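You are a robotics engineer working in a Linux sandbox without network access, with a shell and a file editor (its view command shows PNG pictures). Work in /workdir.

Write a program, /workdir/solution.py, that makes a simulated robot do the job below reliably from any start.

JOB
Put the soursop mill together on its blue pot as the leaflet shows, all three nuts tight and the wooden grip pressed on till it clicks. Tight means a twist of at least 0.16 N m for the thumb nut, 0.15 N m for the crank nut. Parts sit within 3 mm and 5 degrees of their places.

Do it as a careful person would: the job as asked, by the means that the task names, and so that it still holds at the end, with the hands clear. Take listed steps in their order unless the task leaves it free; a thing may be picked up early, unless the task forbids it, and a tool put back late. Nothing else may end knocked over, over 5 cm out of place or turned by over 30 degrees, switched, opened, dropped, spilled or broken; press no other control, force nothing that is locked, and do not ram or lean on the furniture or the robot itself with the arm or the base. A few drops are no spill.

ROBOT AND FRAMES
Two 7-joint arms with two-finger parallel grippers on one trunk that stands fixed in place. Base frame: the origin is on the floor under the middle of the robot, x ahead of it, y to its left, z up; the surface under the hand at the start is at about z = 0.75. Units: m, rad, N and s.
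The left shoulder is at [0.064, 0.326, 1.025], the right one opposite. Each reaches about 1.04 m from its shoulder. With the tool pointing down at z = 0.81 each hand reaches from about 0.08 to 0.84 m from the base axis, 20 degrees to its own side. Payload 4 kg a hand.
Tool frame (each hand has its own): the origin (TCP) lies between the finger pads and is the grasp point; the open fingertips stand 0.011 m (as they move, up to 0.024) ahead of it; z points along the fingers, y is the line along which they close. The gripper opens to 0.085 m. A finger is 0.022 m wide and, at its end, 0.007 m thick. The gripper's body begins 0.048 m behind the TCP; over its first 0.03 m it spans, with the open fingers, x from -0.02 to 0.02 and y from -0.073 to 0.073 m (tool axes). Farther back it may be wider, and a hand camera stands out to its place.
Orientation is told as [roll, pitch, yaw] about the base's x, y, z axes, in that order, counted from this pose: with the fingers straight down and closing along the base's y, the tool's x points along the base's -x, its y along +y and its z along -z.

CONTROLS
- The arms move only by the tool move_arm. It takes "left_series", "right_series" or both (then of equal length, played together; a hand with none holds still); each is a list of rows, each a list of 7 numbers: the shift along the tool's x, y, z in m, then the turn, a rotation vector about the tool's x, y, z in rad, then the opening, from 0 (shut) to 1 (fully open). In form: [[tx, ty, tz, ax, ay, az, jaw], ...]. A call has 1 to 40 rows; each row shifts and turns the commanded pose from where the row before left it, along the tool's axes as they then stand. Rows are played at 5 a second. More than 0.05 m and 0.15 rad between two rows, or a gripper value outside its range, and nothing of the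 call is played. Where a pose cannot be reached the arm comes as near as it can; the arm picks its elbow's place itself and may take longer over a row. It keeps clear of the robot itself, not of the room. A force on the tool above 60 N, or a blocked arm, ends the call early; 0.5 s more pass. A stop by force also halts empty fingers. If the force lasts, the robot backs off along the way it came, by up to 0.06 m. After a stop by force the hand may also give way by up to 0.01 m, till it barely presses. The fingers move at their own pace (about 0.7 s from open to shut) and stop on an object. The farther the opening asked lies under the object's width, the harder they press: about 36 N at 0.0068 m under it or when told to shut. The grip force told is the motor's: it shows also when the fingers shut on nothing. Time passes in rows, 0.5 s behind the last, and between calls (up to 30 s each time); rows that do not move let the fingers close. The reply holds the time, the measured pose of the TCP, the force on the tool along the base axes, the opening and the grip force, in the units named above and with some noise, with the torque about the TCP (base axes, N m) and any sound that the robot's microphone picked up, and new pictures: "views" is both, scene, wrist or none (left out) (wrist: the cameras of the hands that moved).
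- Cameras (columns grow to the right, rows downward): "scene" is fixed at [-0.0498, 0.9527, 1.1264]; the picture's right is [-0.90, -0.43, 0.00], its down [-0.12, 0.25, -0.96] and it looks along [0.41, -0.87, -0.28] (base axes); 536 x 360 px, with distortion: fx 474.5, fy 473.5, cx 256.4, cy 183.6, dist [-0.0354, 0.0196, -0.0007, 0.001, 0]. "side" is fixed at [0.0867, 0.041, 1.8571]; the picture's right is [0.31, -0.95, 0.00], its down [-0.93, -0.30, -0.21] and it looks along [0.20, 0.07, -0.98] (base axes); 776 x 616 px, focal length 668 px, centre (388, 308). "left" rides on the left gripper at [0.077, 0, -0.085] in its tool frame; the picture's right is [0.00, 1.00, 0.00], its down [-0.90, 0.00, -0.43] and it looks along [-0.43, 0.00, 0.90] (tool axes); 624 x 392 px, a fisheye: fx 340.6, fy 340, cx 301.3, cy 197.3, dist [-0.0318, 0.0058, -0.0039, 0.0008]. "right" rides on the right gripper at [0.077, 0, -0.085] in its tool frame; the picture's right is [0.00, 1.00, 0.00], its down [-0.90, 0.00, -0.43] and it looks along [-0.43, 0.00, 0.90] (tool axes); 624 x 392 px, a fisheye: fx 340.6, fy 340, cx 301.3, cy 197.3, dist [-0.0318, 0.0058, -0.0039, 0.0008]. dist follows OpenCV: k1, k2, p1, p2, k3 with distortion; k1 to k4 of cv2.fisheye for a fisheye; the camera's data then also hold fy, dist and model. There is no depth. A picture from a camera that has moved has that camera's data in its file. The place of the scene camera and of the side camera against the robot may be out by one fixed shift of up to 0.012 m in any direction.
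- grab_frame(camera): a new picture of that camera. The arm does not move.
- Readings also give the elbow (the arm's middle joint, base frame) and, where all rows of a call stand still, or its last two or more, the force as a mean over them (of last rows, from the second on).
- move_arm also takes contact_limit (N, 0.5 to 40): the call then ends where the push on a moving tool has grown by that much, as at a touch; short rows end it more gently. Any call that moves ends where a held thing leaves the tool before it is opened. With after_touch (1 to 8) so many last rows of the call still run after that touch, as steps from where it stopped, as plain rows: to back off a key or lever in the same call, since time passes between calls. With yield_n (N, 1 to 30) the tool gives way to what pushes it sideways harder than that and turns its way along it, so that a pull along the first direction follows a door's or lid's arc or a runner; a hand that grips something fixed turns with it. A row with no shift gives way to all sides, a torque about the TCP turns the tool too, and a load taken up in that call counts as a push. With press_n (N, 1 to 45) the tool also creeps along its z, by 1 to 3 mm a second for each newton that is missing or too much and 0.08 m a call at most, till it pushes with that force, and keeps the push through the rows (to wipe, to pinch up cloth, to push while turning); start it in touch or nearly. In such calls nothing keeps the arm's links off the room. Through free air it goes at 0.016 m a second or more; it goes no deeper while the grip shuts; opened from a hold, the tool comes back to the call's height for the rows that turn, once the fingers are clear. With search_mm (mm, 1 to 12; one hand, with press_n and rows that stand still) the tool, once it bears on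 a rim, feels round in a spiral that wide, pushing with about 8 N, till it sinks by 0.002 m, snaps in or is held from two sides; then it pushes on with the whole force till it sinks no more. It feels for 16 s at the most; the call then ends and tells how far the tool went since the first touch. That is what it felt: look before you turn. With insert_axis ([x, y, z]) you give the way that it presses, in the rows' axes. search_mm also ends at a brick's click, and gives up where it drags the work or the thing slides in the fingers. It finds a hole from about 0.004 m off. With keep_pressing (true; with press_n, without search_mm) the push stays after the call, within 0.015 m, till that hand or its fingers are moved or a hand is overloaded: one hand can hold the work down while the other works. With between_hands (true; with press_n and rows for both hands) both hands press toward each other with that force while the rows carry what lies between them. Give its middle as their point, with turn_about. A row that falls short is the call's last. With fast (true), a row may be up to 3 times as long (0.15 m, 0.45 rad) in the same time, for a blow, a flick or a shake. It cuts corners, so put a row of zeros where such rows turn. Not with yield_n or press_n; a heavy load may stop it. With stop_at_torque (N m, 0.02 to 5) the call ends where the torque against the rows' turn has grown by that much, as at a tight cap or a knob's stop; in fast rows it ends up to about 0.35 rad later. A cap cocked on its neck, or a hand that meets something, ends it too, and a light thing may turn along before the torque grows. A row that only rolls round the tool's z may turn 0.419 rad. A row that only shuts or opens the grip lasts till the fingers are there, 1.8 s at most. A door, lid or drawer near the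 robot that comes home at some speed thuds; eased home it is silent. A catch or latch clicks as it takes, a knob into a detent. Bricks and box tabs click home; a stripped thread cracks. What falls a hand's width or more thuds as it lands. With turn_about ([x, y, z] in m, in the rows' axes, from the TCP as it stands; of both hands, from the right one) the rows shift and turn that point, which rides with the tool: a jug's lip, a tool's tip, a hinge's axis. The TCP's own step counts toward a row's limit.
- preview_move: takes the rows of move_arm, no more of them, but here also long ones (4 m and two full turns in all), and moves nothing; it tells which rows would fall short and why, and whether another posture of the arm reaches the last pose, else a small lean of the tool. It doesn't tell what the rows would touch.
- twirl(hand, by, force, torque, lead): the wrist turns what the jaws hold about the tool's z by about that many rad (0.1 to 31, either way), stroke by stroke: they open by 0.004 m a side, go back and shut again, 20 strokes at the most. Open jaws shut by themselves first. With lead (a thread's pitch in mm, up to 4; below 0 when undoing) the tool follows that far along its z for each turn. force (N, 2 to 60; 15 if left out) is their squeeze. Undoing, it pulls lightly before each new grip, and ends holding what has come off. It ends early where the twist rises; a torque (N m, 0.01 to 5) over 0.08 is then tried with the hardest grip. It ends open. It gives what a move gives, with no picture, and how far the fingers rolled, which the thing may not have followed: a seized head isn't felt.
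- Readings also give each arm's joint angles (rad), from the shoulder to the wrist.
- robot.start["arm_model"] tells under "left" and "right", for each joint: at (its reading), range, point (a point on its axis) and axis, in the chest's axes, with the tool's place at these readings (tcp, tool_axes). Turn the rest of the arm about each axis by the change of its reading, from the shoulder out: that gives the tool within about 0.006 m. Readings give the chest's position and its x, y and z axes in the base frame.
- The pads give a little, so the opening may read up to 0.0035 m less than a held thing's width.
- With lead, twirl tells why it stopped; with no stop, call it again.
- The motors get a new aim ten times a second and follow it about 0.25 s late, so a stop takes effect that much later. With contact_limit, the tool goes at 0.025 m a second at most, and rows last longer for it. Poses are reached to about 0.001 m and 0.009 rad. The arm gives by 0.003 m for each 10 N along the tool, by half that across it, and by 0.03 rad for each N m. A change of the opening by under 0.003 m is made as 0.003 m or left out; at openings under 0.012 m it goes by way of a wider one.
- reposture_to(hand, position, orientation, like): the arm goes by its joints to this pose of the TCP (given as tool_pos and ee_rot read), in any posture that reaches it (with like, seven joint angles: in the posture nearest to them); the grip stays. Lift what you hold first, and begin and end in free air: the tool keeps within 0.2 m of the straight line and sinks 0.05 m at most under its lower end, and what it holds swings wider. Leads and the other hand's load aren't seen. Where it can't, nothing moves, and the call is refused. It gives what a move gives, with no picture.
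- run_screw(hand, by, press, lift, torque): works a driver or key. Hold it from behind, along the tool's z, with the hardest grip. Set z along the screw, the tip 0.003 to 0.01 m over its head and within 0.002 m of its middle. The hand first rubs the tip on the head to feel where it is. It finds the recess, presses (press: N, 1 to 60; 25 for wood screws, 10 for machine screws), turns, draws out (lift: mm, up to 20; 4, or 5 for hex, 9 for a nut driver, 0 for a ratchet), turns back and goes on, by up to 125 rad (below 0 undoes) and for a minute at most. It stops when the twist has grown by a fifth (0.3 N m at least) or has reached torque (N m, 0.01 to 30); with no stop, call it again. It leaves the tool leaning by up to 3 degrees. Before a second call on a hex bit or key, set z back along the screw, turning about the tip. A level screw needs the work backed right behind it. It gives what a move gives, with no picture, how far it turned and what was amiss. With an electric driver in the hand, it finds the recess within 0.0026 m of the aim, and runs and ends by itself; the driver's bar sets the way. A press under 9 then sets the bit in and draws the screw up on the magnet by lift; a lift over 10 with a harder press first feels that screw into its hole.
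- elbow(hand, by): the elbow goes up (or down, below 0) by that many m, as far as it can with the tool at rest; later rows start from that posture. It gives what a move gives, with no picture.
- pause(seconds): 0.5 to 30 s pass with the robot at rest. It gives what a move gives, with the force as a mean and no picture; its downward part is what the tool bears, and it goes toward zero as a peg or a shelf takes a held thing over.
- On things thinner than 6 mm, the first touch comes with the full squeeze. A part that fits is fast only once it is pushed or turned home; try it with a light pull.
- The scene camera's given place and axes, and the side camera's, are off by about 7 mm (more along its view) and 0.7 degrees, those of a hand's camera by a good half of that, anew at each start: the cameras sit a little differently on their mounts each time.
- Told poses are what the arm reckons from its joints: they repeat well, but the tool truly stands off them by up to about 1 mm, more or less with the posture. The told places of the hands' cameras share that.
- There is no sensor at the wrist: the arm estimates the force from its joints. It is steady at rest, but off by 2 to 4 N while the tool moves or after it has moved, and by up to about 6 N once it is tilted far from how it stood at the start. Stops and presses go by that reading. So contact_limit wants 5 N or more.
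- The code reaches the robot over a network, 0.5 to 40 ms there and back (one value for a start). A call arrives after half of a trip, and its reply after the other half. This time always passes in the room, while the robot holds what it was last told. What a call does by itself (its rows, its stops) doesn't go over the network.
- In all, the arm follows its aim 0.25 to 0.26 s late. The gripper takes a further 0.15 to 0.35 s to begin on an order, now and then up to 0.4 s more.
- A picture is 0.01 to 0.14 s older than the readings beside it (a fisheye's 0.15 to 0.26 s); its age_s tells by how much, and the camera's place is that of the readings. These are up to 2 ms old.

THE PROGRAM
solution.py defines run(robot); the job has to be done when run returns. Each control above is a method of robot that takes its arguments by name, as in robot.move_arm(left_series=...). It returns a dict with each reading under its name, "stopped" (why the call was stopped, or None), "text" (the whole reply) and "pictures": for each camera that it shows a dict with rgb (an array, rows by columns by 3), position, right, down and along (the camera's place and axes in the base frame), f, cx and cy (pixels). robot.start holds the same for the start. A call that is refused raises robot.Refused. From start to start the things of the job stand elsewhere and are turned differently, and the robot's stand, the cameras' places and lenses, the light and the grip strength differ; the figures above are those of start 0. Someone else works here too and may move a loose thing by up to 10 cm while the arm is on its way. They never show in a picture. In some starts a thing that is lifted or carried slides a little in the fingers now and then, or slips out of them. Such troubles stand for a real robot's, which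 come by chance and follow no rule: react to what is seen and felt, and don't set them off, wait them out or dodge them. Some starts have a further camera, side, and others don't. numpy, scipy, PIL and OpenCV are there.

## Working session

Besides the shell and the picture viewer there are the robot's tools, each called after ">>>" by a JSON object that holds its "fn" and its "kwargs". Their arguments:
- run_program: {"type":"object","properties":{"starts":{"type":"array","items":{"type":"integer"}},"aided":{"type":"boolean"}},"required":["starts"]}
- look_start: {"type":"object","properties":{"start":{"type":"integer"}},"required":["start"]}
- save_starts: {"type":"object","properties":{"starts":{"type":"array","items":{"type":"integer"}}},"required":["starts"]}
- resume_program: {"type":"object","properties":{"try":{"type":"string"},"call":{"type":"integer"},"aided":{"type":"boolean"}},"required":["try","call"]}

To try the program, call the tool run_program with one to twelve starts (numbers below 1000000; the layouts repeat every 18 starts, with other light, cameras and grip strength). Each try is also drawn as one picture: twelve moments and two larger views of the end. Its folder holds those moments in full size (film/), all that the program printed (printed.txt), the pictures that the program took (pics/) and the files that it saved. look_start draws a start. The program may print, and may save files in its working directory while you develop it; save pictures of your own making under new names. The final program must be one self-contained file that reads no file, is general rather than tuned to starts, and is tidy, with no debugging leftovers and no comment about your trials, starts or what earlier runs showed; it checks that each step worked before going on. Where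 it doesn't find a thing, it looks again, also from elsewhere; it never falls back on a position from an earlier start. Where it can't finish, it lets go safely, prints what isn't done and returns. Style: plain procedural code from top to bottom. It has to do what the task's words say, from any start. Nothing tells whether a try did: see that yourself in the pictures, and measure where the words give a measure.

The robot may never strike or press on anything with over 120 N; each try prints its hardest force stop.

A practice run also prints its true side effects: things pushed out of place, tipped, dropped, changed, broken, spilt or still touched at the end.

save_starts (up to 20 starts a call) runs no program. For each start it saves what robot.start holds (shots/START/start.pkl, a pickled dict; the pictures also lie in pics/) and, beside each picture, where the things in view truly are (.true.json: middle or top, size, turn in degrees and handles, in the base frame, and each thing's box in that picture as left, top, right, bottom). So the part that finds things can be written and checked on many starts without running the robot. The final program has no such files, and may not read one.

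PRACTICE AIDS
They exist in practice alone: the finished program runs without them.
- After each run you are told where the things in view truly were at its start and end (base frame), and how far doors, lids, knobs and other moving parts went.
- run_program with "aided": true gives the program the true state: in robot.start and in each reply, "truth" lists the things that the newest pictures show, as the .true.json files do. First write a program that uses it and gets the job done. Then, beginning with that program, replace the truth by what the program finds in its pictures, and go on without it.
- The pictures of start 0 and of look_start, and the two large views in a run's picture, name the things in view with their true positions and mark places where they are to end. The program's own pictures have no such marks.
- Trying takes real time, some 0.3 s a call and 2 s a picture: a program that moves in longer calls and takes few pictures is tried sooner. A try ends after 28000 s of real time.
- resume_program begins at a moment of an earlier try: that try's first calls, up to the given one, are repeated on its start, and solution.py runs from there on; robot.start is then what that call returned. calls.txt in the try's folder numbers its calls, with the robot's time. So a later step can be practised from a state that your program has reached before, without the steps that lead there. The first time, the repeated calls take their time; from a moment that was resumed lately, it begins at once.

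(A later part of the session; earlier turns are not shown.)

```bash
cd /workdir && cat src/h_find.py
```

```text
# ---------------------------------------------------------------- how a part lies

WAYS = {  # degrees: the tilts at which a part rests on a flat top, others at which it may be found, and its spins
    "left board": ([0], [], range(-32, 33, 4)), "right board": ([0], [], range(-32, 33, 4)),
    "leaflet": ([0], [], range(-24, 25, 2)), "hopper": ([0], [], range(0, 180, 6)),
    "sieve": ([0], [10, 20], [0]), "rotor": ([0], [15, 30, 45, 105], range(0, 180, 15)),
    "spring": ([0, 90], [], [0]), "bush": ([0, 90], [15, 30, 45, 65], [0]), "bar": ([0], [], range(0, 180, 5)),
    "first thumb nut": ([0, 180], [25, 45, 65, 90, 135], [0]), "second thumb nut": ([0, 180], [25, 45, 65, 90, 135], [0]),
    "crank": ([0, 90], [18, 36, 165], range(0, 360, 12)), "crank nut": ([0], [25, 45, 65, 90, 140, 170], [0, 30]),
    "grip": ([0, 85], [68, 102], [0]),
}


def lying_poses(name, lean):
    """Poses in which the part may lie on the plane z = 0 at this tilt, with its middle over the origin."""
    part, poses = PARTS[name], []
    for way in np.linspace(0, 2 * np.pi, max(1, round(24 * np.sin(lean))), endpoint=False):
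        for spin in np.radians(WAYS[name][2]):
            T = pose(turn=heading(way) * lean) @ pose(turn=UP * spin)
            height = apply(T, part.cloud)[:, 2]
            if name != "crank" or np.ptp(height) < 0.045:
                poses.append(shifted(T, -apply(T, part.middle) * [1, 1, 0] - UP * min(0, height.min())))
    return poses


def edge_field(view, blur):
    """The view's edge directions, spread over the pixels near them."""
    field = cv2.GaussianBlur(view.edges * view.usable[..., None], (0, 0), blur)
    return field / (np.hypot(field[..., :1], field[..., 1:]) + np.float32(0.5 / blur + 0.1))


def best_shifted(part, poses, views, step, reach, heights, keep):
    """The few of the poses that suit the views best, each shifted to where it suits them best."""
    side = np.arange(-round(reach / step), round(reach / step) + 1) * step
    shifts = np.stack(np.meshgrid(side, side, heights), -1).reshape(-1, 3)
    middle = apply(poses[0], part.middle)
    fields = [edge_field(view, max(0.8, 0.8 * step * view.focal[0] / np.linalg.norm(middle - view.pose[:3, 3])))
              for view in views]
    moves = [project(view, middle + shifts) - project(view, middle) for view in views]
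    found = []
    for T in poses:
        scores = []
        for view, field, move in zip(views, fields, moves):
            index, weights = contour(part, T, view, 48)
            pixels, n = pixels_and_normals(view, apply(T, part.points[index]), part.tangents[index] @ T[:3, :3].T)
            wanted = np.c_[n[:, 0] ** 2 - n[:, 1] ** 2, 2 * n[:, 0] * n[:, 1]] * (weights / (weights.sum() + 0.1))[:, None]
            scores.append(sample(field, pixels + move[:, None]).reshape(len(move), -1) @ wanted.ravel())
        scores = np.sqrt(np.maximum(scores, 0) + 0.05).sum(0)
        found.append((scores.max(), shifted(T, shifts[scores.argmax()])))
    return [T for _, T in sorted(found, key=lambda x: -x[0])[:keep]]


def misfit(name, T):
    """How far the part at T would float over all that could bear it, or be sunk in the table or a board."""
    points = apply(T, PARTS[name].cloud)
    height = (points[:, 2] - floor_under(points, -0.003)).min()
    if height < 0.003:
        return -height
    return min(height, cKDTree(points).query(obstacles(name), distance_upper_bound=0.02)[0].min())


def merit(name, T, views):
    """How well the pose suits every one of the views, and what the part lies on."""
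    scores = [match(name, T, [view]) for view in views]
    return (match(name, T, views) + np.mean(np.sqrt(scores)) ** 2) / 2 - 15 * max(0, misfit(name, T) - 0.003)


def scan(name, views, point, reach, levels=(TABLE, BOARD, RAILS)):
    """(merit, pose) of the part's likeliest pose with its middle near the point, at or a little over a level."""
    part, (resting, leaning, _) = PARTS[name], WAYS[name]
    step = float(np.clip(part.radius / 12, 0.0015, 0.008))
    spread = max(1.5, 1.2 * step * max(view.focal[0] / np.linalg.norm(point - view.pose[:3, 3]) for view in views))

    def fitted(poses, tipping, bonus=0.0):
        slack = [0.01, 0.01, 0.0003 + tipping / 30, tipping, tipping, 0.3]
        poses = [fit(name, T, views, slack, np.geomspace(spread, 1, 7)) for T in poses]
        return max(((merit(name, T, views) + bonus, T) for T in poses), key=lambda x: x[0])

    found = []
    for lean in resting + leaning:
        poses = [shifted(T, [point[0], point[1], levels[0]]) for T in lying_poses(name, np.radians(lean))]
        if lean in leaning:
            found.append(fitted(best_shifted(part, poses, views, step, reach, np.arange(0, 0.013, 0.004), 3), 0.3))
        for level in levels * (lean in resting):
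            found.append(fitted(best_shifted(part, poses, views, step, reach, [level - levels[0]], 2), 0.002, 0.05))
    best = max(found, key=lambda x: x[0])
    if leaning:
        middle, tips = apply(best[1], part.middle), np.radians(np.arange(-18, 19, 6))
        poses = [turned(best[1], best[1][:3, :3] @ [a, b, 0], middle) for a in tips for b in tips]
        found.append(fitted(best_shifted(part, poses, views, step / 2, 2.5 * step, step * np.arange(-2.5, 2.6, 0.5), 4), 0.3))
    return max(found, key=lambda x: x[0])


def recognise(name, views, point, reach):
    """As scan, but of less merit where the other kind of brass part suits the views better."""
    score, T = scan(name, views, point, reach)
    rival = {"bush": "first thumb nut", "first thumb nut": "bush", "second thumb nut": "bush"}.get(name)
    if rival and score > 0.3 and rival not in S.mounted and (name == "bush" or rival not in S.places):
        score -= 2 * max(0, scan(rival, views, apply(T, PARTS[name].middle), 0.005)[0] - score)
    if name in ("spring", "bush") and T[:3, 2] @ (EASY - T[:3, 3]) < 0:
        T = T @ pose(2 * PARTS[name].middle, (0, np.pi, 0))
    if len(WAYS[name][2]) == 1:
        T = spun(T, azimuth(T[2, :2]))
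    return score, T


# ---------------------------------------------------------------- where the parts are

CELL = 0.002
GRID = np.stack(np.meshgrid(np.arange(0.2, 0.92, CELL), np.arange(-0.8, 0.7, CELL), indexing="ij"), -1)


def cells_at(z):
    return np.dstack([GRID, np.full(GRID.shape[:2], z)])


def ramp(value, low, high):
    return np.clip((value - low) / (high - low), 0, 1)


def tones(rgb):
    """Logarithms of red over green, of green over blue, and of brightness."""
    r, g, b = np.log(rgb + 8).transpose(2, 0, 1)
    return np.dstack([r - g, g - b, np.maximum(np.maximum(r, g), b)])


def likeness(view, look_of):
    """For each pixel, how much it has this look (0 to 1). Colours are judged against the table's wood."""
    tone = tones(view.smooth)
    pixels = project(view, cells_at(TABLE)[65:300:4, 150:690:4])
    table = sample(tone, pixels[in_sight(view, pixels)])
    warm = table[(table[:, 0] > 0.12) & (table[:, 0] < 0.45)]
    red, yellow, light = (tone - (np.median(warm, axis=0) if len(warm) > 20 else [0.24, 0.32, 5.0])).transpose(2, 0, 1)
    grey = ramp(-red, 0.04, 0.14) * ramp(-yellow, 0.0, 0.12)
    slope = np.sqrt(sum(cv2.Sobel(tone, cv2.CV_32F, *order, scale=1 / 8) ** 2 for order in ((1, 0), (0, 1))) @ np.ones(3, np.float32))
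    shade = cv2.medianBlur(np.uint8(np.clip(light * 80 + 150, 0, 255)), 31) / 80 - 150 / 80 - light
    alone = ramp(-cv2.blur(grey, (41, 41)), -0.55, -0.3)
    return {"busy": ramp(slope, 0.015, 0.06),
            "metal": ramp(slope, 0.015, 0.06) * cv2.dilate(grey, np.ones((3, 3))),
            "pale": grey * ramp(light, -0.3, -0.05) * ramp(red, -0.5, -0.35),
            "dark": grey * ramp(-light, 0.2, 0.6),
            "steel": grey * np.maximum(ramp(shade, 0.0, 0.3), alone) * ramp(cv2.blur(slope, (3, 3)), 0.02, 0.08),
            "navy": ramp(-yellow, 0.2, 0.4) * ramp(-light, 0.1, 0.5),
            "blue": ramp(-yellow, 0.45, 0.6) * ramp(-red, 0.35, 0.5),
            "red": ramp(red, 0.4, 0.7),
            "brown": ramp(red - 0.3 * yellow, 0.04, 0.12) * ramp(-red, -0.45, -0.3),
            "brass": ramp(yellow - 1.5 * red, 0.12, 0.35) * ramp(yellow, -0.15, 0.05)}[look_of]


def seen_from_above(views, images, z):
    """The mean of the images, redrawn on the level plane at height z, and how well each cell of it is seen."""
    total, weight = 0, 0
    for view, image in zip(views, images):
        pixels, rays = project(view, cells_at(z)), cells_at(z) - view.pose[:3, 3]
        good = in_sight(view, pixels) * ramp(-unit(rays)[..., 2], 0.5, 0.85)
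        total, weight = total + sample(image, pixels) * good, weight + good
    return (total / (weight + 1e-6)).astype(np.float32), np.minimum(weight * 3, 1).astype(np.float32)


def off_board_edges(z):
    cells = cells_at(z).reshape(-1, 3)
    return (floor_under(cells, -0.006) == floor_under(cells, 0.008)).reshape(GRID.shape[:2])


def find_table(views):
    """The cells of the table's top before the leaflet. The wall stands at its right edge."""
    busy, seen = seen_from_above(views, [likeness(view, "busy") for view in views], TABLE)
    x, y = GRID[..., 0], GRID[..., 1]
    middle = S.places["right board"][:2, 3]
    edges = []
    for axis, span in enumerate((np.abs(y - middle[1] - 0.35) < 0.5, np.abs(x - middle[0] - 0.05) < 0.2)):
        weight = seen * span * off_board_edges(TABLE)
        line, share = GRID[..., axis].mean(1 - axis), (busy * weight).sum(1 - axis) / (weight.sum(1 - axis) + 10)
        edges.append(max(line[(share > 0.6) & (line < middle[axis] - 0.13)], default=middle[axis] - 0.2))
    S.wall = edges[1] - 0.008
    return ((x > edges[0] + 0.004) & (y > edges[1] + 0.004) & (y < edges[1] + 1.23)
            & (apply(inv(S.places["leaflet"]), cells_at(TABLE))[..., 0] < -0.105))


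def contrast(value, seen, outline):
    """For each cell, by how much the value is greater inside an outline laid on it than just around that."""
    means = []
    for kernel in (outline <= 0, (outline > 0) & (outline < 0.012)):
        total, weight = (cv2.filter2D(image, -1, kernel / kernel.sum(), borderType=0) for image in (value * seen, seen))
        means.append(total / (0.5 + 0.5 * weight))
    return cv2.GaussianBlur(means[0] - 0.7 * means[1], (0, 0), 1)


SIGNS = {  # a thing's look, the height at which that shows, and where: half sides of an oblong, radii from and to around it
    "pot": ("navy", 0.818, 0, 0, 0.073, 0.081), "leaflet": ("pale", TABLE, 0.012, 0.21, 0, 0),
    "left board": ("pale", BOARD, 0.154, 0.134, 0, 0), "right board": ("pale", BOARD, 0.154, 0.134, 0, 0),
    "hopper": ("metal", 0.8235, 0, 0, 0.075, 0.085), "sieve": ("metal", 0.761, 0, 0, 0, 0.046),
    "rotor": ("red", 0.768, 0, 0, 0, 0.045), "bar": ("blue", 0.772, 0.1, 0.012, 0, 0),
    "grip": ("brown", 0.771, 0, 0, 0, 0.016), "crank nut": ("dark", 0.769, 0, 0, 0, 0.013),
    "bush": ("brass", 0.763, 0, 0, 0, 0.011), "first thumb nut": ("brass", 0.769, 0, 0, 0, 0.012),
    "second thumb nut": ("brass", 0.769, 0, 0, 0, 0.012), "spring": ("steel", 0.767, 0, 0, 0, 0.009),
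    "crank": ("metal", 0.768, 0.028, 0, 0, 0.017),
}


def likely_spots(name, views, where):
    """(likelihood, pose on the table)s, the likeliest first, at which the views show something with the thing's look."""
    look_of, z, a, b, inner, outer = SIGNS[name]
    value, seen = seen_from_above(views, [likeness(view, look_of) for view in views], z)
    if look_of == "metal":
        seen *= off_board_edges(z)
    if look_of in ("metal", "steel"):
        big = obstacles(name, *(set(PARTS) - {"pot", "hopper", "rotor", "bar"}))
        seen *= (cKDTree(big[:, :2]).query(GRID, distance_upper_bound=0.008)[0] > 1) * ndimage.binary_erosion(where, iterations=4)
    size = np.hypot(a, b) + outer
    x, y = (np.indices([2 * round(size / CELL) + 15] * 2) - round(size / CELL) - 7) * CELL
    yaws = np.radians([spin for spin in WAYS[name][2] if spin < 180] if a else [0])
    away = [np.hypot(np.maximum(abs(x * c + y * s) - a, 0), np.maximum(abs(y * c - x * s) - b, 0)) for c, s, _ in map(heading, yaws)]
    scores = np.array([contrast(value, seen, np.maximum(inner - d, d - outer)) for d in away]) * where
    score = scores.max(0)
    peaks = (score == ndimage.maximum_filter(score, int(max(size, 0.02) / CELL) | 1)) & (score > max(0.02, 0.5 * score.max()))
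    return [(score[i, j] / score.max(), pose([*GRID[i, j], TABLE], UP * yaws[scores[:, i, j].argmax()]))
            for i, j in sorted(np.argwhere(peaks), key=lambda ij: -score[tuple(ij)])]


def best_views(views, point, count=3):
    """The views that show the point best."""
    def quality(view):
        ring = point + 0.02 * np.array([heading(a) for a in range(6)] + [np.zeros(3)])
        return in_sight(view, project(view, ring)).mean() / np.linalg.norm(point - view.pose[:3, 3]) ** 2

    return [view for view in sorted(views, key=quality, reverse=True)[:count] if quality(view) > 0]


def middle_of(name):
    return apply(S.places[name], PARTS[name].middle)


def take_stock(views, wanted=None, afresh=False):
    """Find each loose part, the wanted one first, that is not known or no longer where it was."""
    loose = sorted((name for name in SIGNS if name in SEATS and name not in S.mounted), key=lambda name: name != wanted)
    for name in loose:
        if name in S.places and (afresh and PARTS[name].radius < 0.045
                                 or match(name, S.places[name], best_views(views, middle_of(name)), spread=2) < 0.3):
            del S.places[name]
    for name in (name for name in loose if name not in S.places):
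        unexplained, best = painted_out(views), 0.0
        for likely, spot in likely_spots(name, unexplained, S.table)[:5]:
            point = apply(spot, UP * (SIGNS[name][1] - TABLE))
            own_side = (point[1] > S.places["pot"][1, 3]) == (SEATS[name][0] == "left")
            near, bonus = best_views(unexplained, point), 0.5 * likely * (name != "bush") + 0.35 * own_side
            if near and best < bonus + 0.55 and not any(n == name and np.hypot(*(point - p)[:2]) < 0.02 for n, p in S.wrong):
                score, T = recognise(name, near, point, 0.008 + 0.4 * min(PARTS[name].radius, 0.05))
                if score > 0.25 and score + bonus > best:
                    best, S.places[name] = score + bonus, T


def find_fittings(views):
    """Find the boards, the leaflet and the table's edges; returns whether they were seen."""
    x, y = (GRID - S.places["pot"][:2, 3]).transpose(2, 0, 1)
    for name, where in zip((*BOARDS, "leaflet"), (y > 0.15, y < -0.15, (x > 0.09) & (np.abs(y) < 0.25))):
        spots = likely_spots(name, views, where & (x < 0.1 + 0.3 * (name == "leaflet")))
        if not spots:
            return False
        S.places[name] = spots[0][1] @ pose([0.085, 0, 0]) if name == "leaflet" else fit(
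            name, spots[0][1], views, [0.01, 0.01, 1e-4, 1e-4, 1e-4, 0.1], (6, 5, 4, 3, 2, 1.5, 1))
    S.places["stands"] = S.places["right board"]
    S.table = find_table(painted_out(views))
    return all(match(name, S.places[name], best_views(views, middle_of(name))) > 0.2 for name in BOARDS)


def look_round():
    """Find the pot, set the cameras right by it, and find everything else."""
    for again in range(3):
        overviews = {hand: survey(hand, again) for hand in HANDS}
        views = overviews["left"] + overviews["right"]
        spots = likely_spots("pot", views, (np.abs(GRID - [0.53, 0.03]) < [0.25, 0.35]).all(2))
        if spots:
            S.places["pot"] = spots[0][1]
            if all(calibrate(hand, overviews[hand]) for hand in HANDS[::-1]) and find_fittings(views):
                take_stock(views)
                return True
    raise Trouble("the pot and the boards were not made out")


def locate(hand, name):
    """Measure from close by how a loose part and its neighbours lie; search the table if it is not there."""
    for again in range(4):
        if name in S.places:
            point, distance = middle_of(name), 0.14 + 0.9 * PARTS[name].radius
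            views = circle(hand, point, distance)
            if len(views) < 2:
                views += circle(other(hand), point, distance)
            score, T = recognise(name, painted_out(views, name), point, 0.012) if views else (0, None)
            if score > 0.33:
                S.places[name] = T
                for near in neighbours(name, 0.05):
                    if match(near, S.places[near], painted_out(views, near)) < 0.4:
                        score, T = recognise(near, painted_out(views, near), middle_of(near), 0.008)
                        S.places[near] = T if score > 0.4 else S.places[near]
                return
            del S.places[name]
            S.wrong.append((name, point))
        take_stock(survey(other(hand), again) + survey(hand, again), name, again > 0)
    S.wrong.clear()
    raise Trouble(f"the {name} was not found")


def neighbours(name, within):
    """The loose parts that lie within this distance of a part, the nearest first."""
    own = cKDTree(apply(S.places[name], PARTS[name].cloud))
    distance = {near: own.query(apply(T, PARTS[near].cloud))[0].min() for near, T in S.places.items()
                if near in SEATS and near not in S.mounted and near != name}
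    return [near for near in sorted(distance, key=distance.get) if distance[near] < within]
```

```bash
cd /workdir && cat src/i_grasp.py; cat tmp/dev.py
```

```text
# ---------------------------------------------------------------- taking and letting go

def grasps(width, z, depths, x=0.0, spins=range(0, 360, 15), leans=range(0, 91, 15), radius=0.0, slant=0.0, cost=0.0):
    """Ways to close the fingers on a point of a part (mm, degrees), with the tips a depth beyond it."""
    found = []
    for spin in np.radians(spins):
        point = pose([x * MM, 0, z * MM], UP * spin) @ pose([0, radius * MM, 0], [-np.radians(slant), 0, 0]) @ DOWN
        for lean in np.radians(sorted({*leans, *-np.array(leans)})):
            for depth in depths:
                G = point @ pose(turn=(0, lean, 0)) @ pose(UP * (depth * MM - reach_of_tips(width * MM)))
                found.append(SimpleNamespace(pose=G, width=width * MM, cost=cost + 0.1 * (depths[0] - depth)))
    return found


GRASPS = {
    "hopper": grasps(3.5, 55, [10], leans=[0], radius=74.5, slant=26.8),
    "sieve": grasps(16, 12, [6.5, 3], leans=[0, 15]),
    "rotor": grasps(10, 70, [12]),
    "spring": grasps(17.8, 11, [4, 1.5, -0.5]),
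    "bush": grasps(22.4, 4.5, [3, 1.5, -1]),
    "bar": grasps(23.7, 3, [2.5, 1.2], spins=[0, 180], leans=[0, 15]),
    "first thumb nut": grasps(25, 10.7, [5.5, 3.5, 1]),
    "crank": [grasp for x in (10, 22, 34) for grasp in grasps(20.8, 6, [4.5, 2, 0], x, [0, 180], [0, 15, 30], cost=x / 50)]
    + [grasp for slant in (90, -90) for grasp in grasps(12, 6, [5, 2], 25, [0, 180], [0, 15], slant=slant)]
    + grasps(8, 23, [2, 0.5], PIN / MM, [90, 270], [45, 60], cost=1),
    "crank nut": grasps(28.6, 9, [5, 3, 1]),
    "grip": grasps(26.8, 31, [8, 5, 2]),
}
GRASPS["second thumb nut"] = GRASPS["first thumb nut"]


def backed(T, by):
    return T @ pose(-UP * by)


def opening_for(name, T, grasp, points):
    """The widest opening, up to 10 mm a side, at which the fingers fit round the part at T, or None."""
    goal = T @ grasp.pose
    if clearance(goal, grasp.width, np.zeros((1, 3))) < 1.0 * MM:
        return None
    own = apply(T, PARTS[name].cloud)
    for room in (0.02, 0.013, 0.008):
        width = min(grasp.width + room, OPEN)
        if all(clearance(backed(goal, by), width, points) > 1.0 * MM
               and distance_to_hand(backed(goal, by), width, np.r_[own, points]) > 2 * MM for by in (0, 0.02, 0.04, 0.07)):
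            if distance_to_hand(goal, grasp.width, points) > 2 * MM:
                return width
    return None


def best_goal(hand, name, grasp, width, goals, rise):
    """Of the (cost, pose) goals for a held part, the one that the hand reaches best; None if there is none."""
    points, best, back = obstacles(name), (np.inf, None), inv(grasp)
    for cost, goal in sorted(((c + 0.3 * abs(azimuth((T @ back)[:3, 0])), T) for c, T in goals), key=lambda g: g[0]):
        T = goal @ back
        if best[0] < cost + 0.3:
            break
        if in_reach(hand, T) and min(clearance(shifted(T, UP * up), width + 0.008, points) for up in (0, 0.02, 0.05)) > 1.5 * MM:
            high = posture(hand, shifted(T, UP * rise))
            if high and cost + high[0] < best[0] and follow(hand, high[1], T) is not None:
                best = (cost + high[0], goal)
    return best[1]


def plan_pick(hand, name, goals, rise, most_lean):
    """(grasp, opening) by which the hand can take the part and also bring it to one of the goals, or None.

    At the goal the hand may lean by most_lean degrees.
    """
    T, points, best = S.places[name], obstacles(name), None
    options = []
    for grasp in GRASPS[name] if goals else ():
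        here, lean = T @ grasp.pose, np.pi - tilt(goals[0][1] @ grasp.pose)
        if lean < np.radians(most_lean + 1) and here[2, 2] < -0.45 and in_reach(hand, here):
            options.append((grasp.cost + 2 * lean + 0.5 * (np.pi - tilt(here)) + 0.15 * abs(azimuth(here[:3, 0])), grasp))
    for cost, grasp in sorted(options, key=lambda option: option[0]):
        if best and best[0] <= cost + 0.1:
            break
        opening = opening_for(name, T, grasp, points)
        high = opening and posture(hand, backed(T @ grasp.pose, 0.06))
        if not high or follow(hand, high[1], T @ grasp.pose) is None:
            continue
        cost += 0.5 * high[0] + 40 * (grasp.width + 0.02 - opening)
        if (best is None or cost < best[0]) and best_goal(hand, name, inv(grasp.pose), grasp.width, goals, rise) is not None:
            best = (cost, grasp, opening)
    return best and best[1:]


def free_places(name, hands, T):
    """(cost, pose)s, 3 mm up, at which the part can be put down tilted as at T, with room around it, for these hands."""
    part, points = PARTS[name], obstacles(name)
    outline = (part.cloud - part.middle) @ T[:3, :3].T
    radius = np.linalg.norm(outline[:, :2], axis=1).max()
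    cells = cells_at(TABLE)[::6, ::6][ndimage.distance_transform_edt(S.table)[::6, ::6] * CELL > radius + 0.03]
    cells[:, 2] = floor_under(cells, radius + 0.012)
    low, tall = (cKDTree(points[(points[:, 2] > z) & (points[:, 2] < 0.95), :2]).query(cells[:, :2])[0] - radius
                 for z in (0, TABLE + 0.055))
    room = np.minimum(np.minimum(low, tall / 2), (cells[:, 1] - S.wall) / 3.5)
    costs = 2 * np.linalg.norm(cells - apply(T, part.middle), axis=1) - 30 * np.minimum(room, 0.065)
    for hand in hands:
        costs += 15 * np.maximum(np.abs(np.linalg.norm(cells[:, :2] - shoulder(hand)[:2], axis=1) - 0.47) - 0.08, 0)
    costs[(room < 0.02) | (cells[:, 2] != floor_under(cells, -radius - 0.006))] = np.inf
    places = []
    while len(places) < 60 and np.isfinite(costs).any():
        cost, cell = costs.min(), cells[costs.argmin()]
        for spin in np.arange(12) * np.pi / 6:
            place = pose(cell + UP * (0.003 - outline[:, 2].min()), UP * spin) @ pose(turn=T[:3, :3]) @ pose(-part.middle)
            places.append((cost - 2 * place[:2, 2] @ unit(EASY[:2] - cell[:2]), place))
        costs[np.linalg.norm(cells - cell, axis=1) < 0.07] = np.inf
    return places


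def seen_in_hand(name, start, view):
    """How the view shows the part to sit in the fingers, how well that fits, and how many pixels it is from start."""
    own = SimpleNamespace(**{**vars(view), "pose": inv(view.tool) @ view.pose})
    seen = fit(name, start, [own], [0.003, 0.0005, 0.003, 0.01, 0.1, 0.01], (8, 6, 4, 3, 2, 1.5, 1, 1), about=inv(start)[:3, 3])
    here, there = (project(own, apply(T, PARTS[name].cloud)) for T in (seen, start))
    return seen, match(name, seen, [own]), np.linalg.norm(here - there, axis=1).max()


def inspect(hand, view):
    """Allow for a slide of the held part since it was last seen; returns whether it still sits well."""
    load = S.held[hand]
    seen, score, pixels = seen_in_hand(load.name, load.seen, view)
    if pixels > 4:
        load.pose, load.seen = seen @ inv(load.seen) @ load.pose, seen
    return score > 0.25 and pixels < 25


def take(hand, name, grasp, opening):
    """Close the fingers on the part and lift it."""
    park(other(hand))
    set_opening(hand, opening)
    T = S.places[name]
    goal = T @ grasp.pose
    back = next((by for by in (0.04, 0.055, 0.07) if way_is_clear(hand, [backed(goal, by)])), 0.085)
    go(hand, backed(goal, back))
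    views = painted_out([look(hand)], name)
    seen = fit(name, T, views, [0.004, 0.004, 0.0002, 0.003, 0.003, 0.01], (6, 4, 3, 2, 1.5, 1))
    if gap(seen, T) > 0.003 or match(name, seen, views) < 0.2:
        raise Trouble(f"the {name} is no longer where it was")
    glide(hand, backed(goal, 0.022))
    if move(hand, goal, 0.004, contact_limit=8) and gap(tool(hand), goal) > 0.0015:
        raise Trouble(f"the fingers met something at the {name}")
    width = set_opening(hand, 0)
    if abs(width - grasp.width) > min(3 * MM, 0.7 * grasp.width):
        raise Trouble(f"the fingers missed the {name}")
    held = inv(tool(hand)) @ S.places.pop(name)
    held[1, 3] = inv(grasp.pose)[1, 3]
    S.held[hand] = SimpleNamespace(name=name, pose=held, width=width, seen=seen_in_hand(name, held, look(hand))[0])
    below = obstacles()
    below = below[np.linalg.norm(below[:, :2] - T[:2, 3], axis=1) < PARTS[name].radius]
    rise = max(0.05, below[:, 2].max(initial=0) - T[2, 3] + 0.02)
    play(hand, [shifted(goal, UP * up) for up in (0.002, 0.005, 0.01, 0.016)])
    glide(hand, shifted(goal, UP * rise), 0.02)


def carrying(hand, T):
    """The tool's pose at which the held part is at T."""
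    return T @ inv(S.held[hand].pose)


def lower(hand, goal, step=0.0015, limit=6):
    """Bring the held part down until it bears; returns how far above the goal that is."""
    move(hand, carrying(hand, shifted(goal, -UP * 0.002)), step, contact_limit=limit)
    return (tool(hand) @ S.held[hand].pose)[2, 3] - goal[2, 3]


def let_go(hand):
    load, S.held[hand] = S.held[hand], None
    S.places[load.name] = tool(hand) @ load.pose
    set_opening(hand, load.width + 0.01)
    move(hand, backed(S.aim[hand], 0.01), 0.005)
    glide(hand, backed(S.aim[hand], 0.04), 0.02)


def set_down(hand, places):
    """Put the held part down at one of the free places."""
    load = S.held[hand]
    goal = best_goal(hand, load.name, load.pose, load.width, places, 0.05)
    if goal is None:
        raise Trouble(f"no place to set the {load.name} down")
    go(hand, carrying(hand, shifted(goal, UP * 0.05)))
    inspect(hand, look(hand))
    glide(hand, carrying(hand, shifted(goal, UP * 0.016)), 0.015)
    lower(hand, shifted(goal, -UP * 0.008), 0.002)
    let_go(hand)
    S.places[load.name] = shifted(goal, -UP * 0.003)


def rearrange(hand, name):
    """Stand the part where the hand can take it well, else lay it there, else move a neighbour."""
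    for thing in [name] + neighbours(name, 0.04):
        T = S.places[thing]
        attitudes = [T] if thing == "rotor" and tilt(T) < 1 else [levelled(T), levelled(T, min(tilt(T), np.pi / 2))]
        for carrier in (hand, other(hand)):
            for attitude in attitudes:
                places = free_places(thing, {hand, carrier}, attitude)
                plan = plan_pick(carrier, thing, places, 0.05, 60)
                if plan:
                    take(carrier, thing, *plan)
                    return set_down(carrier, places)
    raise Trouble(f"there is no way to take the {name}")


def fetch(hand, name, goals, rise):
    """Take the part in a way that suits its goals. One that is tipped, hemmed in or too far is put elsewhere first."""
    for _ in range(5):
        locate(hand, name)
        upright = tilt(S.places[name]) < np.radians({"sieve": 25, "rotor": 50, "crank": 12}.get(name, 8))
        if upright and name not in ("sieve", "rotor", "crank"):
            S.places[name] = levelled(S.places[name])
        plan = upright and plan_pick(hand, name, goals, rise, 0 if "nut" in name else 30)
        if plan:
            return take(hand, name, *plan)
        rearrange(hand, name)
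    raise Trouble(f"the {name} could not be taken upright")


def secure_round_parts():
    """Stand up the round parts that lie on their sides, before anything sets them rolling."""
    for name in ("grip", "spring") * 3:
        if name in S.places and tilt(S.places[name]) > 1:
            locate("right", name)
            if tilt(S.places[name]) > 1:
                rearrange("right", name)
    return True



# ---- development harness
import pickle,os,sys,time,json,traceback,builtins
np.set_printoptions(precision=2,suppress=True,linewidth=200)
D=SimpleNamespace(calls=0,fits=[],log=None,t0=time.time(),quiet=0,truth={},last={},lastlook=0)
def log(*a):
    if D.log is None: D.log=open('log.txt','a')
    builtins.print(f'[{D.calls} {float(S.now.get("clock",0)) if hasattr(S,"now") else 0:.0f}s]',*a,file=D.log,flush=True)
def print(*a): builtins.print(*a); log('PRINT',*a)
NAMES={'enamel catch pot':'pot','mill hopper':'hopper','sieve disc':'sieve','red paddle rotor':'rotor','coil spring':'spring','brass bush':'bush','bridge bar':'bar','crank arm':'crank','crank nut':'crank nut','wooden crank grip':'grip','thumb nut':'thumb nut'}
class Proxy:
    def __init__(s,r): s.r=r; s.Refused=r.Refused; s.start=r.start
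    def __getattr__(s,k):
        def f(**kw):
            try: rep=getattr(s.r,k)(**kw)
            except s.Refused as e: log('REFUSED',k,e); raise
            D.calls+=1; D.last=rep
            if rep.get('truth'): D.truth=rep['truth']
            t=rep.get('text','')
            extra=[l for l in t.split('\n') if l.strip() and not l.startswith(('clock','left_','right_','chest','picture','truth','left joints','right joints','stopped in row'))]
            hand=kw.get('hand') or ('left' if 'left_series' in kw else 'right')
            with open('trace.txt','a') as h:
                if hand+'_tool_pos' in rep: h.write(f'{D.calls} {rep["clock"]} {k} {hand} {len(kw.get(hand+"_series",[]))} {np.array(rep[hand+"_tool_pos"])*1000} {np.degrees(rep[hand+"_ee_rot"])} F{np.array(rep[hand+"_wrist_force"])} T{np.array(rep[hand+"_torque"])} w{rep[hand+"_grip_width"]*1000:.1f} {kw.get("contact_limit","")} {(rep.get("stopped") or "")[:40]}\n')
            if k!='grab_frame' and (rep.get('stopped') or extra): log(k,{a:(round(b,2) if isinstance(b,float) else b) for a,b in kw.items() if 'series' not in a and a not in('views','like','position','orientation')},'|',(rep.get('stopped') or '')[:110],'|',' / '.join(extra)[:400])
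            return rep
        return f
def show(T): return f'{(T[:3,3]*1000).round(1)} tilt {np.degrees(tilt(T)):.1f}@{np.degrees(azimuth(T[:3,2])):.0f} yaw {np.degrees(azimuth(T[:3,0])):.1f}'
def vs_truth(name,T):
    c=apply(T,PARTS[name].middle); L=[t for t in D.truth if NAMES.get(t['name'])==name.replace('first ','').replace('second ','')]
    if not L: return ''
    t=min(L,key=lambda t:np.linalg.norm(c-t['centre'])); return f'TRUE-ME {((t["centre"]-c)*1000).round(1)} tilt {t["tilt"]} yaw {t["yaw"]}'
_look=look
def look(hand):
    v=_look(hand); v.id=(os.getcwd(),D.calls,hand); v.width=float(reading(hand,'grip_width')); D.lastlook=D.calls
    with open('views.pkl','ab') as f: pickle.dump(dict(id=v.id,width=v.width,reading=tool(hand),aim=S.aim[hand],held=S.held[hand],mount=S.mount[hand],places=dict(S.places),mounted=list(S.mounted),truth=D.last.get('truth'),**{k:getattr(v,k) for k in('tool','focal','centre','dist')},rgb=v.rgb.astype(np.uint8)),f)
    return v
def keep(name,T,views):
    with open('fits.pkl','ab') as f: pickle.dump((D.calls,name,T,[(v.id,v.pose) for v in views]),f)
_fit=fit
def fit(name,start,views,slack,*a,**k):
    T=_fit(name,start,views,slack,*a,**k)
    if not D.quiet:
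        sc=k.get('screens',a[1] if len(a)>1 else ())
        log('  fit',name,[v.id[1] for v in views],show(T),'d',((T[:3,3]-start[:3,3])*1000).round(1),'m',np.array([match(name,T,[v],sc) for v in views]),vs_truth(name,T) if T[2,3]>0.5 else '')
        keep(name,T,views)
    return T
def wrap_fn(name,before=None,after=None,quiet=0):
    f=globals()[name]
    def g(*a,**k):
        if before: before(*a,**k)
        D.quiet+=quiet
        try: r=f(*a,**k)
        finally: D.quiet-=quiet
        if after: after(r,*a,**k)
        return r
    globals()[name]=g
def _rec(r,name,views,point,reach):
    if not D.quiet: log('  recognise',name,[v.id[1] for v in views],f'{r[0]:.2f}',show(r[1]),vs_truth(name,r[1])); keep(name,r[1],views)
wrap_fn('recognise',after=_rec,quiet=1)
wrap_fn('find_fittings',quiet=1)
wrap_fn('find_mill',before=lambda *a:log('FIND MILL'),quiet=1)
wrap_fn('take_stock',after=lambda r,v:log('stock',[x.id[1] for x in v],{n:(middle_of(n)*1000).round().astype(int).tolist()+[round(np.degrees(tilt(S.places[n])))] if n in S.places else None for n in SEATS if n not in S.mounted}),quiet=1)
wrap_fn('take',before=lambda h,n,g,o:log('take',h,n,f'lean {np.degrees(np.pi-tilt(g.pose)):.0f} tooltilt {np.degrees(np.pi-tilt(S.places[n]@g.pose)):.0f} cost {g.cost:.1f} room {(o-g.width)*1000:.0f}'),after=lambda r,h,n,g,o:log('  taken',f'pinch {S.pinch[h]*1000:.1f} now {width_of(h)*1000:.1f} off plan',(S.held[h][1][:3,3]-inv(g.pose)[:3,3])*1000))
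wrap_fn('lower',after=lambda r,h,g,*a,**k:log('  lower',S.held[h][0],f'short {r*1000:.1f}',((tool(h)@S.held[h][1])[:2,3]*1000).round(1),'F',reading(h,'wrist_force')))
wrap_fn('set_down',before=lambda h,p:log('set_down',h,S.held[h][0]))
wrap_fn('sits',after=lambda r,h,n,seat,v:log('sits',n,r,'seat',show(seat)))
wrap_fn('twirl',after=lambda r,h,*a:log('  twirled',r,show(tool(h)@DOWN)))
def checkpoint(tag):
    pickle.dump((D.calls,{k:v for k,v in vars(S).items() if k!='robot'}),open(f'cp_{tag}.pkl','wb')); log('CHECKPOINT',tag,f'real {time.time()-D.t0:.0f}')
wrap_fn('mount',before=lambda n:checkpoint(f'{D.calls}_{n.replace(" ","_")}'))
_run=run
def run(robot):
    try: _run(Proxy(robot))
    except Exception: log(traceback.format_exc()); raise
    finally: checkpoint('end')
def restore(robot,path):
    D.calls,st=pickle.load(open('/workdir/runs/'+path,'rb')); vars(S).update(st); S.robot=robot; S.samples={h:0 for h in HANDS}; D.t0=time.time()
    S.now.update({k:v for k,v in robot.start.items() if k.startswith(('left_','right_','clock'))})
```

```bash
cd /workdir && for f in tmp/sum.py tmp/lg.sh tmp/tr.py tmp/rp.py tmp/ed.py tmp/p4.py tmp/both.sh; do echo "## $f"; cat $f; done
```

```text
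## tmp/sum.py
# compact digest of run logs: python3 tmp/sum.py 016 [parts...]
import sys,glob,re,numpy as np
def nums(s): return np.array([float(x) for x in re.findall(r'-?\d+\.?\d*',s)])
for d in sorted(glob.glob('/workdir/runs/'+sys.argv[1]+'*')):
    out=[]; cur=''; ref=None
    for l in open(d+'/log.txt'):
        c=l[1:l.index(' ')] if l.startswith('[') else ''; b=l[l.index(']')+1:].strip() if l.startswith('[') else ''
        if b.startswith('CHECKPOINT'):
            out.append(cur); n=b.split()[1]; cur=f' {n[:14]}:'; ref=None
        elif b.startswith('recognise'):
            m=re.match(r'recognise (.*?) \[.*?\] (\S+) .*tilt (\S+)@.*?(TRUE-ME (\[.*\]) tilt (\d+))?( yaw \S+)?$',b)
            if m and m[1].replace(' ','_')[:6] in cur[:20]:
                t=re.search(r'TRUE-ME (\[.*\]) tilt (\d+)',b); e=np.linalg.norm(nums(t[1])) if t else 0
                cur+=f' R{m[2][1:]}'+(f't{float(m[3]):.0f}' if float(m[3])>3 else '')+(f'(e{e:.0f})' if e>2 else '')+(f'(T{t[2]})' if t and abs(int(t[2])-float(m[3]))>5 else '')
        elif b.startswith('take '): m=re.search(r'lean (\d+) tooltilt (\d+)',b); cur+=f' take{c}'+(f'/L{m[1]}' if m[1]!='0' else '')
        elif b.startswith('taken'):
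            v=nums(b); cur+=f'(off {v[2]:.1f},{v[4]:.1f})' if abs(v[2])>1 or abs(v[4])>1.2 else ''
        elif b.startswith('SLIDE'): cur+=' '+b
        elif b.startswith('set_down'): cur+=' down'; ref=None
        elif b.startswith('lower'):
            v=nums(b[b.index('short'):]); cur+=f' {v[0]:.1f}'+('' if ref is None else f'@{v[1]-ref[0]:.1f},{v[2]-ref[1]:.1f}'); ref=v[1:3] if ref is None else ref
        elif b.startswith('twirled'): v=re.search(r'\((\S+), (\w)',b); cur+=f' tw{float(v[1]):.1f}'+'!'*(v[2]=='T')
        elif b.startswith('stock'): cur+=' STOCK'
        elif b.startswith('FIND MILL'): cur+=' FINDMILL'
        elif b.startswith('sits'): cur+=' ok' if 'True' in b else ' NOTSIT'
        elif b.startswith('PRINT'): cur+=f' <{c} {b[b.find(":")+2:][:60]}>'
        elif b.startswith('REFUSED'): cur+=' REFUSED'
        elif 'sound' in b: cur+=f' SOUND{c}('+b[b.index('sound'):][:40]+')'
    print(d.split('/')[-1])
    for o in out+[cur]:
        if o and (len(sys.argv)<3 or any(a in o[:20] for a in sys.argv[2:])): print(o[:420])
## tmp/lg.sh
# lg.sh run from to  -> log + trace lines of these calls
d=$(ls -d /workdir/runs/$1*|head -1)
( awk -v a=$2 -v b=$3 '{c=substr($1,2)+0; if(c>=a&&c<=b){$1="";$2=""; print c".5",$0}}' $d/log.txt | sed 's/stopped in row/row/; s/the force on the tool changed by as much.*/TOUCH/' | cut -c1-${W:-200}
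[ -z "$4" ] && awk -v a=$2 -v b=$3 '$1>=a&&$1<=b&&$3!="pause"&&$3!="grab_frame"' $d/trace.txt | sed 's/  */ /g; s/\[ /[/g; s/move_arm/mv/; s/stopped in row/row/' | cut -c1-150 ) | sort -s -n -k1,1
## tmp/tr.py
# truth changes over a run: python3 tmp/tr.py RUN [name filter] [min mm]
import sys,glob,pickle,numpy as np
def stream(f):
    with open(f,'rb') as h:
        while True:
            try: yield pickle.load(h)
            except EOFError: return
for run in sorted(glob.glob('/workdir/runs/'+sys.argv[1]+'*')):
  last={}; print(run[14:],end=': ')
  for r in stream(run+'/views.pkl'):
    seen={}
    for t in r['truth'] or []:
        n=t['name']
        if 'board' in n or (len(sys.argv)>2 and not any(k in n for k in sys.argv[2].split(','))): continue
        if r['held'] and r['held'][0].split()[-1] in n: continue
        c=np.array(t['centre']); L=last.setdefault(n,[])
        if L and min(np.linalg.norm(c-p) for p in L)>float(sys.argv[3] if len(sys.argv)>3 else 4)/1000: print(f"{r['id'][1]} {n.split()[-1]} {(c*1000).astype(int)} t{t['tilt']}",end=' | '); L.append(c)
        elif not L: L.append(c)
  print()
## tmp/rp.py
import sys; sys.path.insert(0,'/workdir/tmp')
from fits import *
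import mill,time
from mill import *
def show(T): return f'{(T[:3,3]*1000).round(1)} tilt {np.degrees(tilt(T)):.1f}@{np.degrees(azimuth(T[:3,2])):.0f} yaw {np.degrees(azimuth(T[:3,0])):.1f}'
def replay(run,ids,state=None):
    run=glob.glob('/workdir/runs/'+run+'*')[0]; R=views_of(run)
    vars(S).update(pickle.load(open(run+'/cp_end.pkl','rb'))[1])
    r=R[state or ids[-1]]; S.places=dict(r['places']); S.mounted=list(r['mounted']); S.mount[r['id'][2]]=r['mount']; S.wrong=[]; S.held={h:None for h in HANDS}
    V=[view_of(R[i]) for i in ids]
    for v in V: v.pose=v.tool@CAMERA@S.mount[v.hand]
    return V,R
## tmp/ed.py
def sub(f,a,b,n=1):
    f='/workdir/src/'+[x for x in __import__('os').listdir('/workdir/src') if x[0]==f][0] if len(f)==1 else f
    s=open(f).read(); assert s.count(a)>=1,(f,a); open(f,'w').write(s.replace(a,b) if n==0 else s.replace(a,b,n))
def cut(f,a,b,new):
    f='/workdir/src/'+[x for x in __import__('os').listdir('/workdir/src') if x[0]==f][0] if len(f)==1 else f
    s=open(f).read(); i=s.index(a); j=s.index(b,i) if b else len(s); open(f,'w').write(s[:i]+new+s[j:])
## tmp/p4.py
from p5 import *
def tl(T): return f'{np.degrees(np.pi-tilt(T)):.0f}'
for s in map(int,sys.argv[1:]):
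    setup(s,'hopper'); o=f'{s}'
    for n in ('spring','bush'):
        T=S.places[n]
        if T[:3, 2] @ (EASY - T[:3, 3]) < 0: T = T @ pose(2 * PARTS[n].middle, (0, np.pi, 0)); S.places[n]=spun(T, azimuth(T[2, :2]))
    for n in SEATS:
        hand=SEATS[n][0]; t1=time.time(); rise=rise_for(n); goals=ways_to_sit(n); note_='' if hand==SEATS[n][0] else ' SWAP'
        for k in range(4):
            up=tilt(S.places[n])<np.radians({"sieve": 25, "rotor": 50, "crank": 12}.get(n,8))
            if up and n not in('sieve','rotor','crank'): S.places[n]=levelled(S.places[n])
            plan=up and plan_pick(hand,n,goals,rise,0 if 'nut' in n else 30)
            if plan: break
            try: c,thing,p,places=plan_move(hand,n)
            except Trouble: note_+=' NOWAY'; break
            g=best_goal(c,thing,inv(p[0].pose),p[0].width,places,0.05)
            note_+=f' [{"" if thing==n else "MOVE "+thing}{"" if c==hand else " OTHER"} t{np.degrees(tilt(S.places[thing])):.0f}>{np.degrees(tilt(g)):.0f} {tl(S.places[thing]@p[0].pose)}/{tl(g@p[0].pose)} w{(p[1]-p[0].width)*1000:.0f} c{p[0].cost:.1f} d{gap(g,S.places[thing])*100:.0f}]'
            S.places[thing]=shifted(g,-UP*0.003)
        if plan and plan[1]-plan[0].width<0.019: note_+=f' w{(plan[1]-plan[0].width)*1000:.0f}'
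        if plan and plan[0].cost>0.01+0.2*(n=='crank'): note_+=f' c{plan[0].cost:.1f}'
        if plan and n!='hopper' and tl(plan[0].pose)!='0': note_+=' L'+tl(plan[0].pose)
        if not plan: note_+=' FAIL'
        if time.time()-t1>4: note_+=f' {time.time()-t1:.0f}s'
        if note_: o+=f'|{n}{note_}'
        S.places[n]=goals[0][1]; S.mounted.append(n)
    print(o,flush=True)
## tmp/both.sh
export OMP_NUM_THREADS=1; timeout 570 python3 "$@" 27 28 29 30 31 32 33 34 35 > o_a.txt 2>&1 &
timeout 570 python3 "$@" 18 19 20 21 22 23 24 25 26 > o_b.txt 2>&1; wait
```

```bash
cd /workdir && grep -n "rolled" solution.py | head; grep -h "twirl {" runs/016_start21/log.txt | head -3 | cut -c1-400; cat tmp/p5.py; cat tmp/fits.py | head -60; cat tmp/v.py; df -h /workdir | tail -1; du -sh runs
```

```text
1507:    return reply["fingers rolled"], bool(reply["stopped"])
1523:        rolled, stopped = twirl(hand, by, torque)
1524:        height = max(height - rolled / (2 * np.pi) * MM, nut[2] - THREAD - 0.001)
[488 849s] twirl {'hand': 'left', 'by': 15, 'lead': 1.0, 'torque': 0.1} |  | fingers rolled: 14.992 / strokes: 6
[491 914s] twirl {'hand': 'left', 'by': 15, 'lead': 1.0, 'torque': 0.1} |  | fingers rolled: 13.963 / strokes: 5
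[494 977s] twirl {'hand': 'left', 'by': 15, 'lead': 1.0, 'torque': 0.1} | the twist at the wrist rose to the torque asked for | fingers rolled: 8.308 / strokes: 5 / stopped: the twist at the wrist rose to the torque asked for
from c3 import *
import mill, collections
def setup(s,upto):
    P,C,full,where=pickle.load(open(f'prep{s}.pkl','rb')); st=pickle.load(open(RUNS[s]+'/cp_end.pkl','rb'))[1]; vars(S).update(st)
    S.places=dict(full); S.mounted=[]; S.wrong=[]
    S.places,S.table,S.wall=dict(full),*pickle.load(open(f'table{s}.pkl','rb'))[1:]
    for n in SEATS:
        if len(WAYS[n][2])==1 or n=='crank nut': S.places[n]=spun(S.places[n],azimuth(S.places[n][2,:2]))
    for n in SEATS:
        if n==upto: break
        S.places[n]=ways_to_sit(n)[0][1]; S.mounted.append(n)
    return C
def show(T): return f'{(T[:3,3]*1000).round(0)} tilt {np.degrees(tilt(T)):.1f}@{np.degrees(azimuth(T[:3,2])):.0f} yaw {np.degrees(azimuth(T[:3,0])):.1f}'
if __name__=='__main__':
  for a in sys.argv[1:]:
    s,n=a.split(':'); s=int(s); C=setup(s,n); hand=SEATS[n][0]
    print('==',s,n,show(S.places[n]),'mid',(middle_of(n)*1000).round(),'true',C[n]['centre'],C[n]['tilt'],'wall',round(S.wall,3),'pot',S.places['pot'][:2,3].round(3),'near',neighbours(n,0.04), 'misfit',round(misfit(n,S.places[n])*1000,1))
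    T,points=S.places[n],obstacles(n); why=collections.Counter(); places=free_places(hand,n)
    for g in GRASPS[n]:
        goal=T@g.pose
        if goal[2,2]>-0.45: why['flat']+=1; continue
        if clearance(goal,g.width,np.zeros((1,3)))<MM: why['floor/wall']+=1; continue
        op=opening_for(n,T,g,points)
        if not op:
            why['opening' if opening_for(n,T,g,np.zeros((1,3))) is None else next((k for k in S.places if k!=n and k not in BOARDS and opening_for(n,T,g,apply(S.places[k],PARTS[k].cloud)) is None),'?')]+=1; continue
        h=posture(hand,backed(goal,0.06))
        if not h or follow(hand,h[1],goal) is None: why['reach']+=1; continue
        why[f'ok{np.degrees(g.lean):.0f}']+=1
    print(dict(why))
    print('in board',(apply(inv(S.places['right board']),middle_of(n))*1000).round())
# contact sheet of fits: run dir, cols, selectors (call numbers or name)
import sys,pickle; sys.path.insert(0,'/workdir'); sys.path.insert(0,'/workdir/tmp')
from geo import *
def stream(f):
    out=[]
    with open(f,'rb') as h:
        while True:
            try: out.append(pickle.load(h))
            except EOFError: return out
_V={}
def views_of(run):
    if run not in _V: _V[run]={r['id'][1]:r for r in stream(run+'/views.pkl')}
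    return _V[run]
def view_of(r,P=None):
    rgb=r['rgb'].astype(np.float32)
    v=SimpleNamespace(hand=r['id'][2],id=r['id'],tool=r['reading'],pose=r['reading']@CAMERA@r['mount'],rgb=rgb,smooth=cv2.GaussianBlur(rgb,(0,0),0.6),focal=r['focal'],centre=r['centre'],dist=r['dist'],usable=np.ones(rgb.shape[:2],np.uint8),edges=edge_directions(cv2.GaussianBlur(rgb,(0,0),0.6)),rec=r)
    mask_fingers(v,r['width'])
    if P is not None: v.pose=P
    return v
if __name__=='__main__':
    run=glob.glob('/workdir/runs/'+sys.argv[1]+'*')[0]; cols=int(sys.argv[2]); sel=sys.argv[3:]; ims=[]; size=1500//cols
    for c,name,T,vs in stream(run+'/fits.pkl'):
        if sel and not any(s==str(c) or s==name or ('-' in s and int(s.split('-')[0])<=c<=int(s.split('-')[1])) for s in sel): continue
        for id,P in vs:
            v=view_of(views_of(id[0] if os.path.exists(id[0]) else run)[id[1]],P); v.rgb=v.rgb*(0.75+0.25*v.usable[...,None])
            im=overlay(v,[(PARTS[name],T)],size=size); cv2.putText(im,f'{c} {name} v{id[1]}',(3,14),0,0.45,(0,255,255),1); ims.append(im)
    sheet(ims,cols)
# raw crop of a stored view: run id[:cx:cy:half] ...
import sys; sys.path.insert(0,'/workdir/tmp')
from fits import *
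run=glob.glob('/workdir/runs/'+sys.argv[1]+'*')[0]; cols=int(sys.argv[2]); R=views_of(run); o=[]; size=1500//cols
for a in sys.argv[3:]:
    a=list(map(int,a.split(':'))); im=R[a[0]]['rgb'][:,:,::-1]
    if len(a)>1:
        cx,cy,h=a[1:]; im=cv2.copyMakeBorder(im,200,200,200,200,0)[200+cy-h:200+cy+h,200+cx-h:200+cx+h]; im=cv2.resize(im[::-1,::-1],(size,size),interpolation=cv2.INTER_CUBIC)
    else: im=cv2.resize(im[::-1,::-1],(size,size*392//624),interpolation=cv2.INTER_CUBIC)
    cv2.putText(im,str(a[0]),(3,14),0,0.5,(0,255,255),1); o.append(im)
sheet(o,cols)
/dev/vda        252G  3.8G   78G   5% /
2.3G	runs
```

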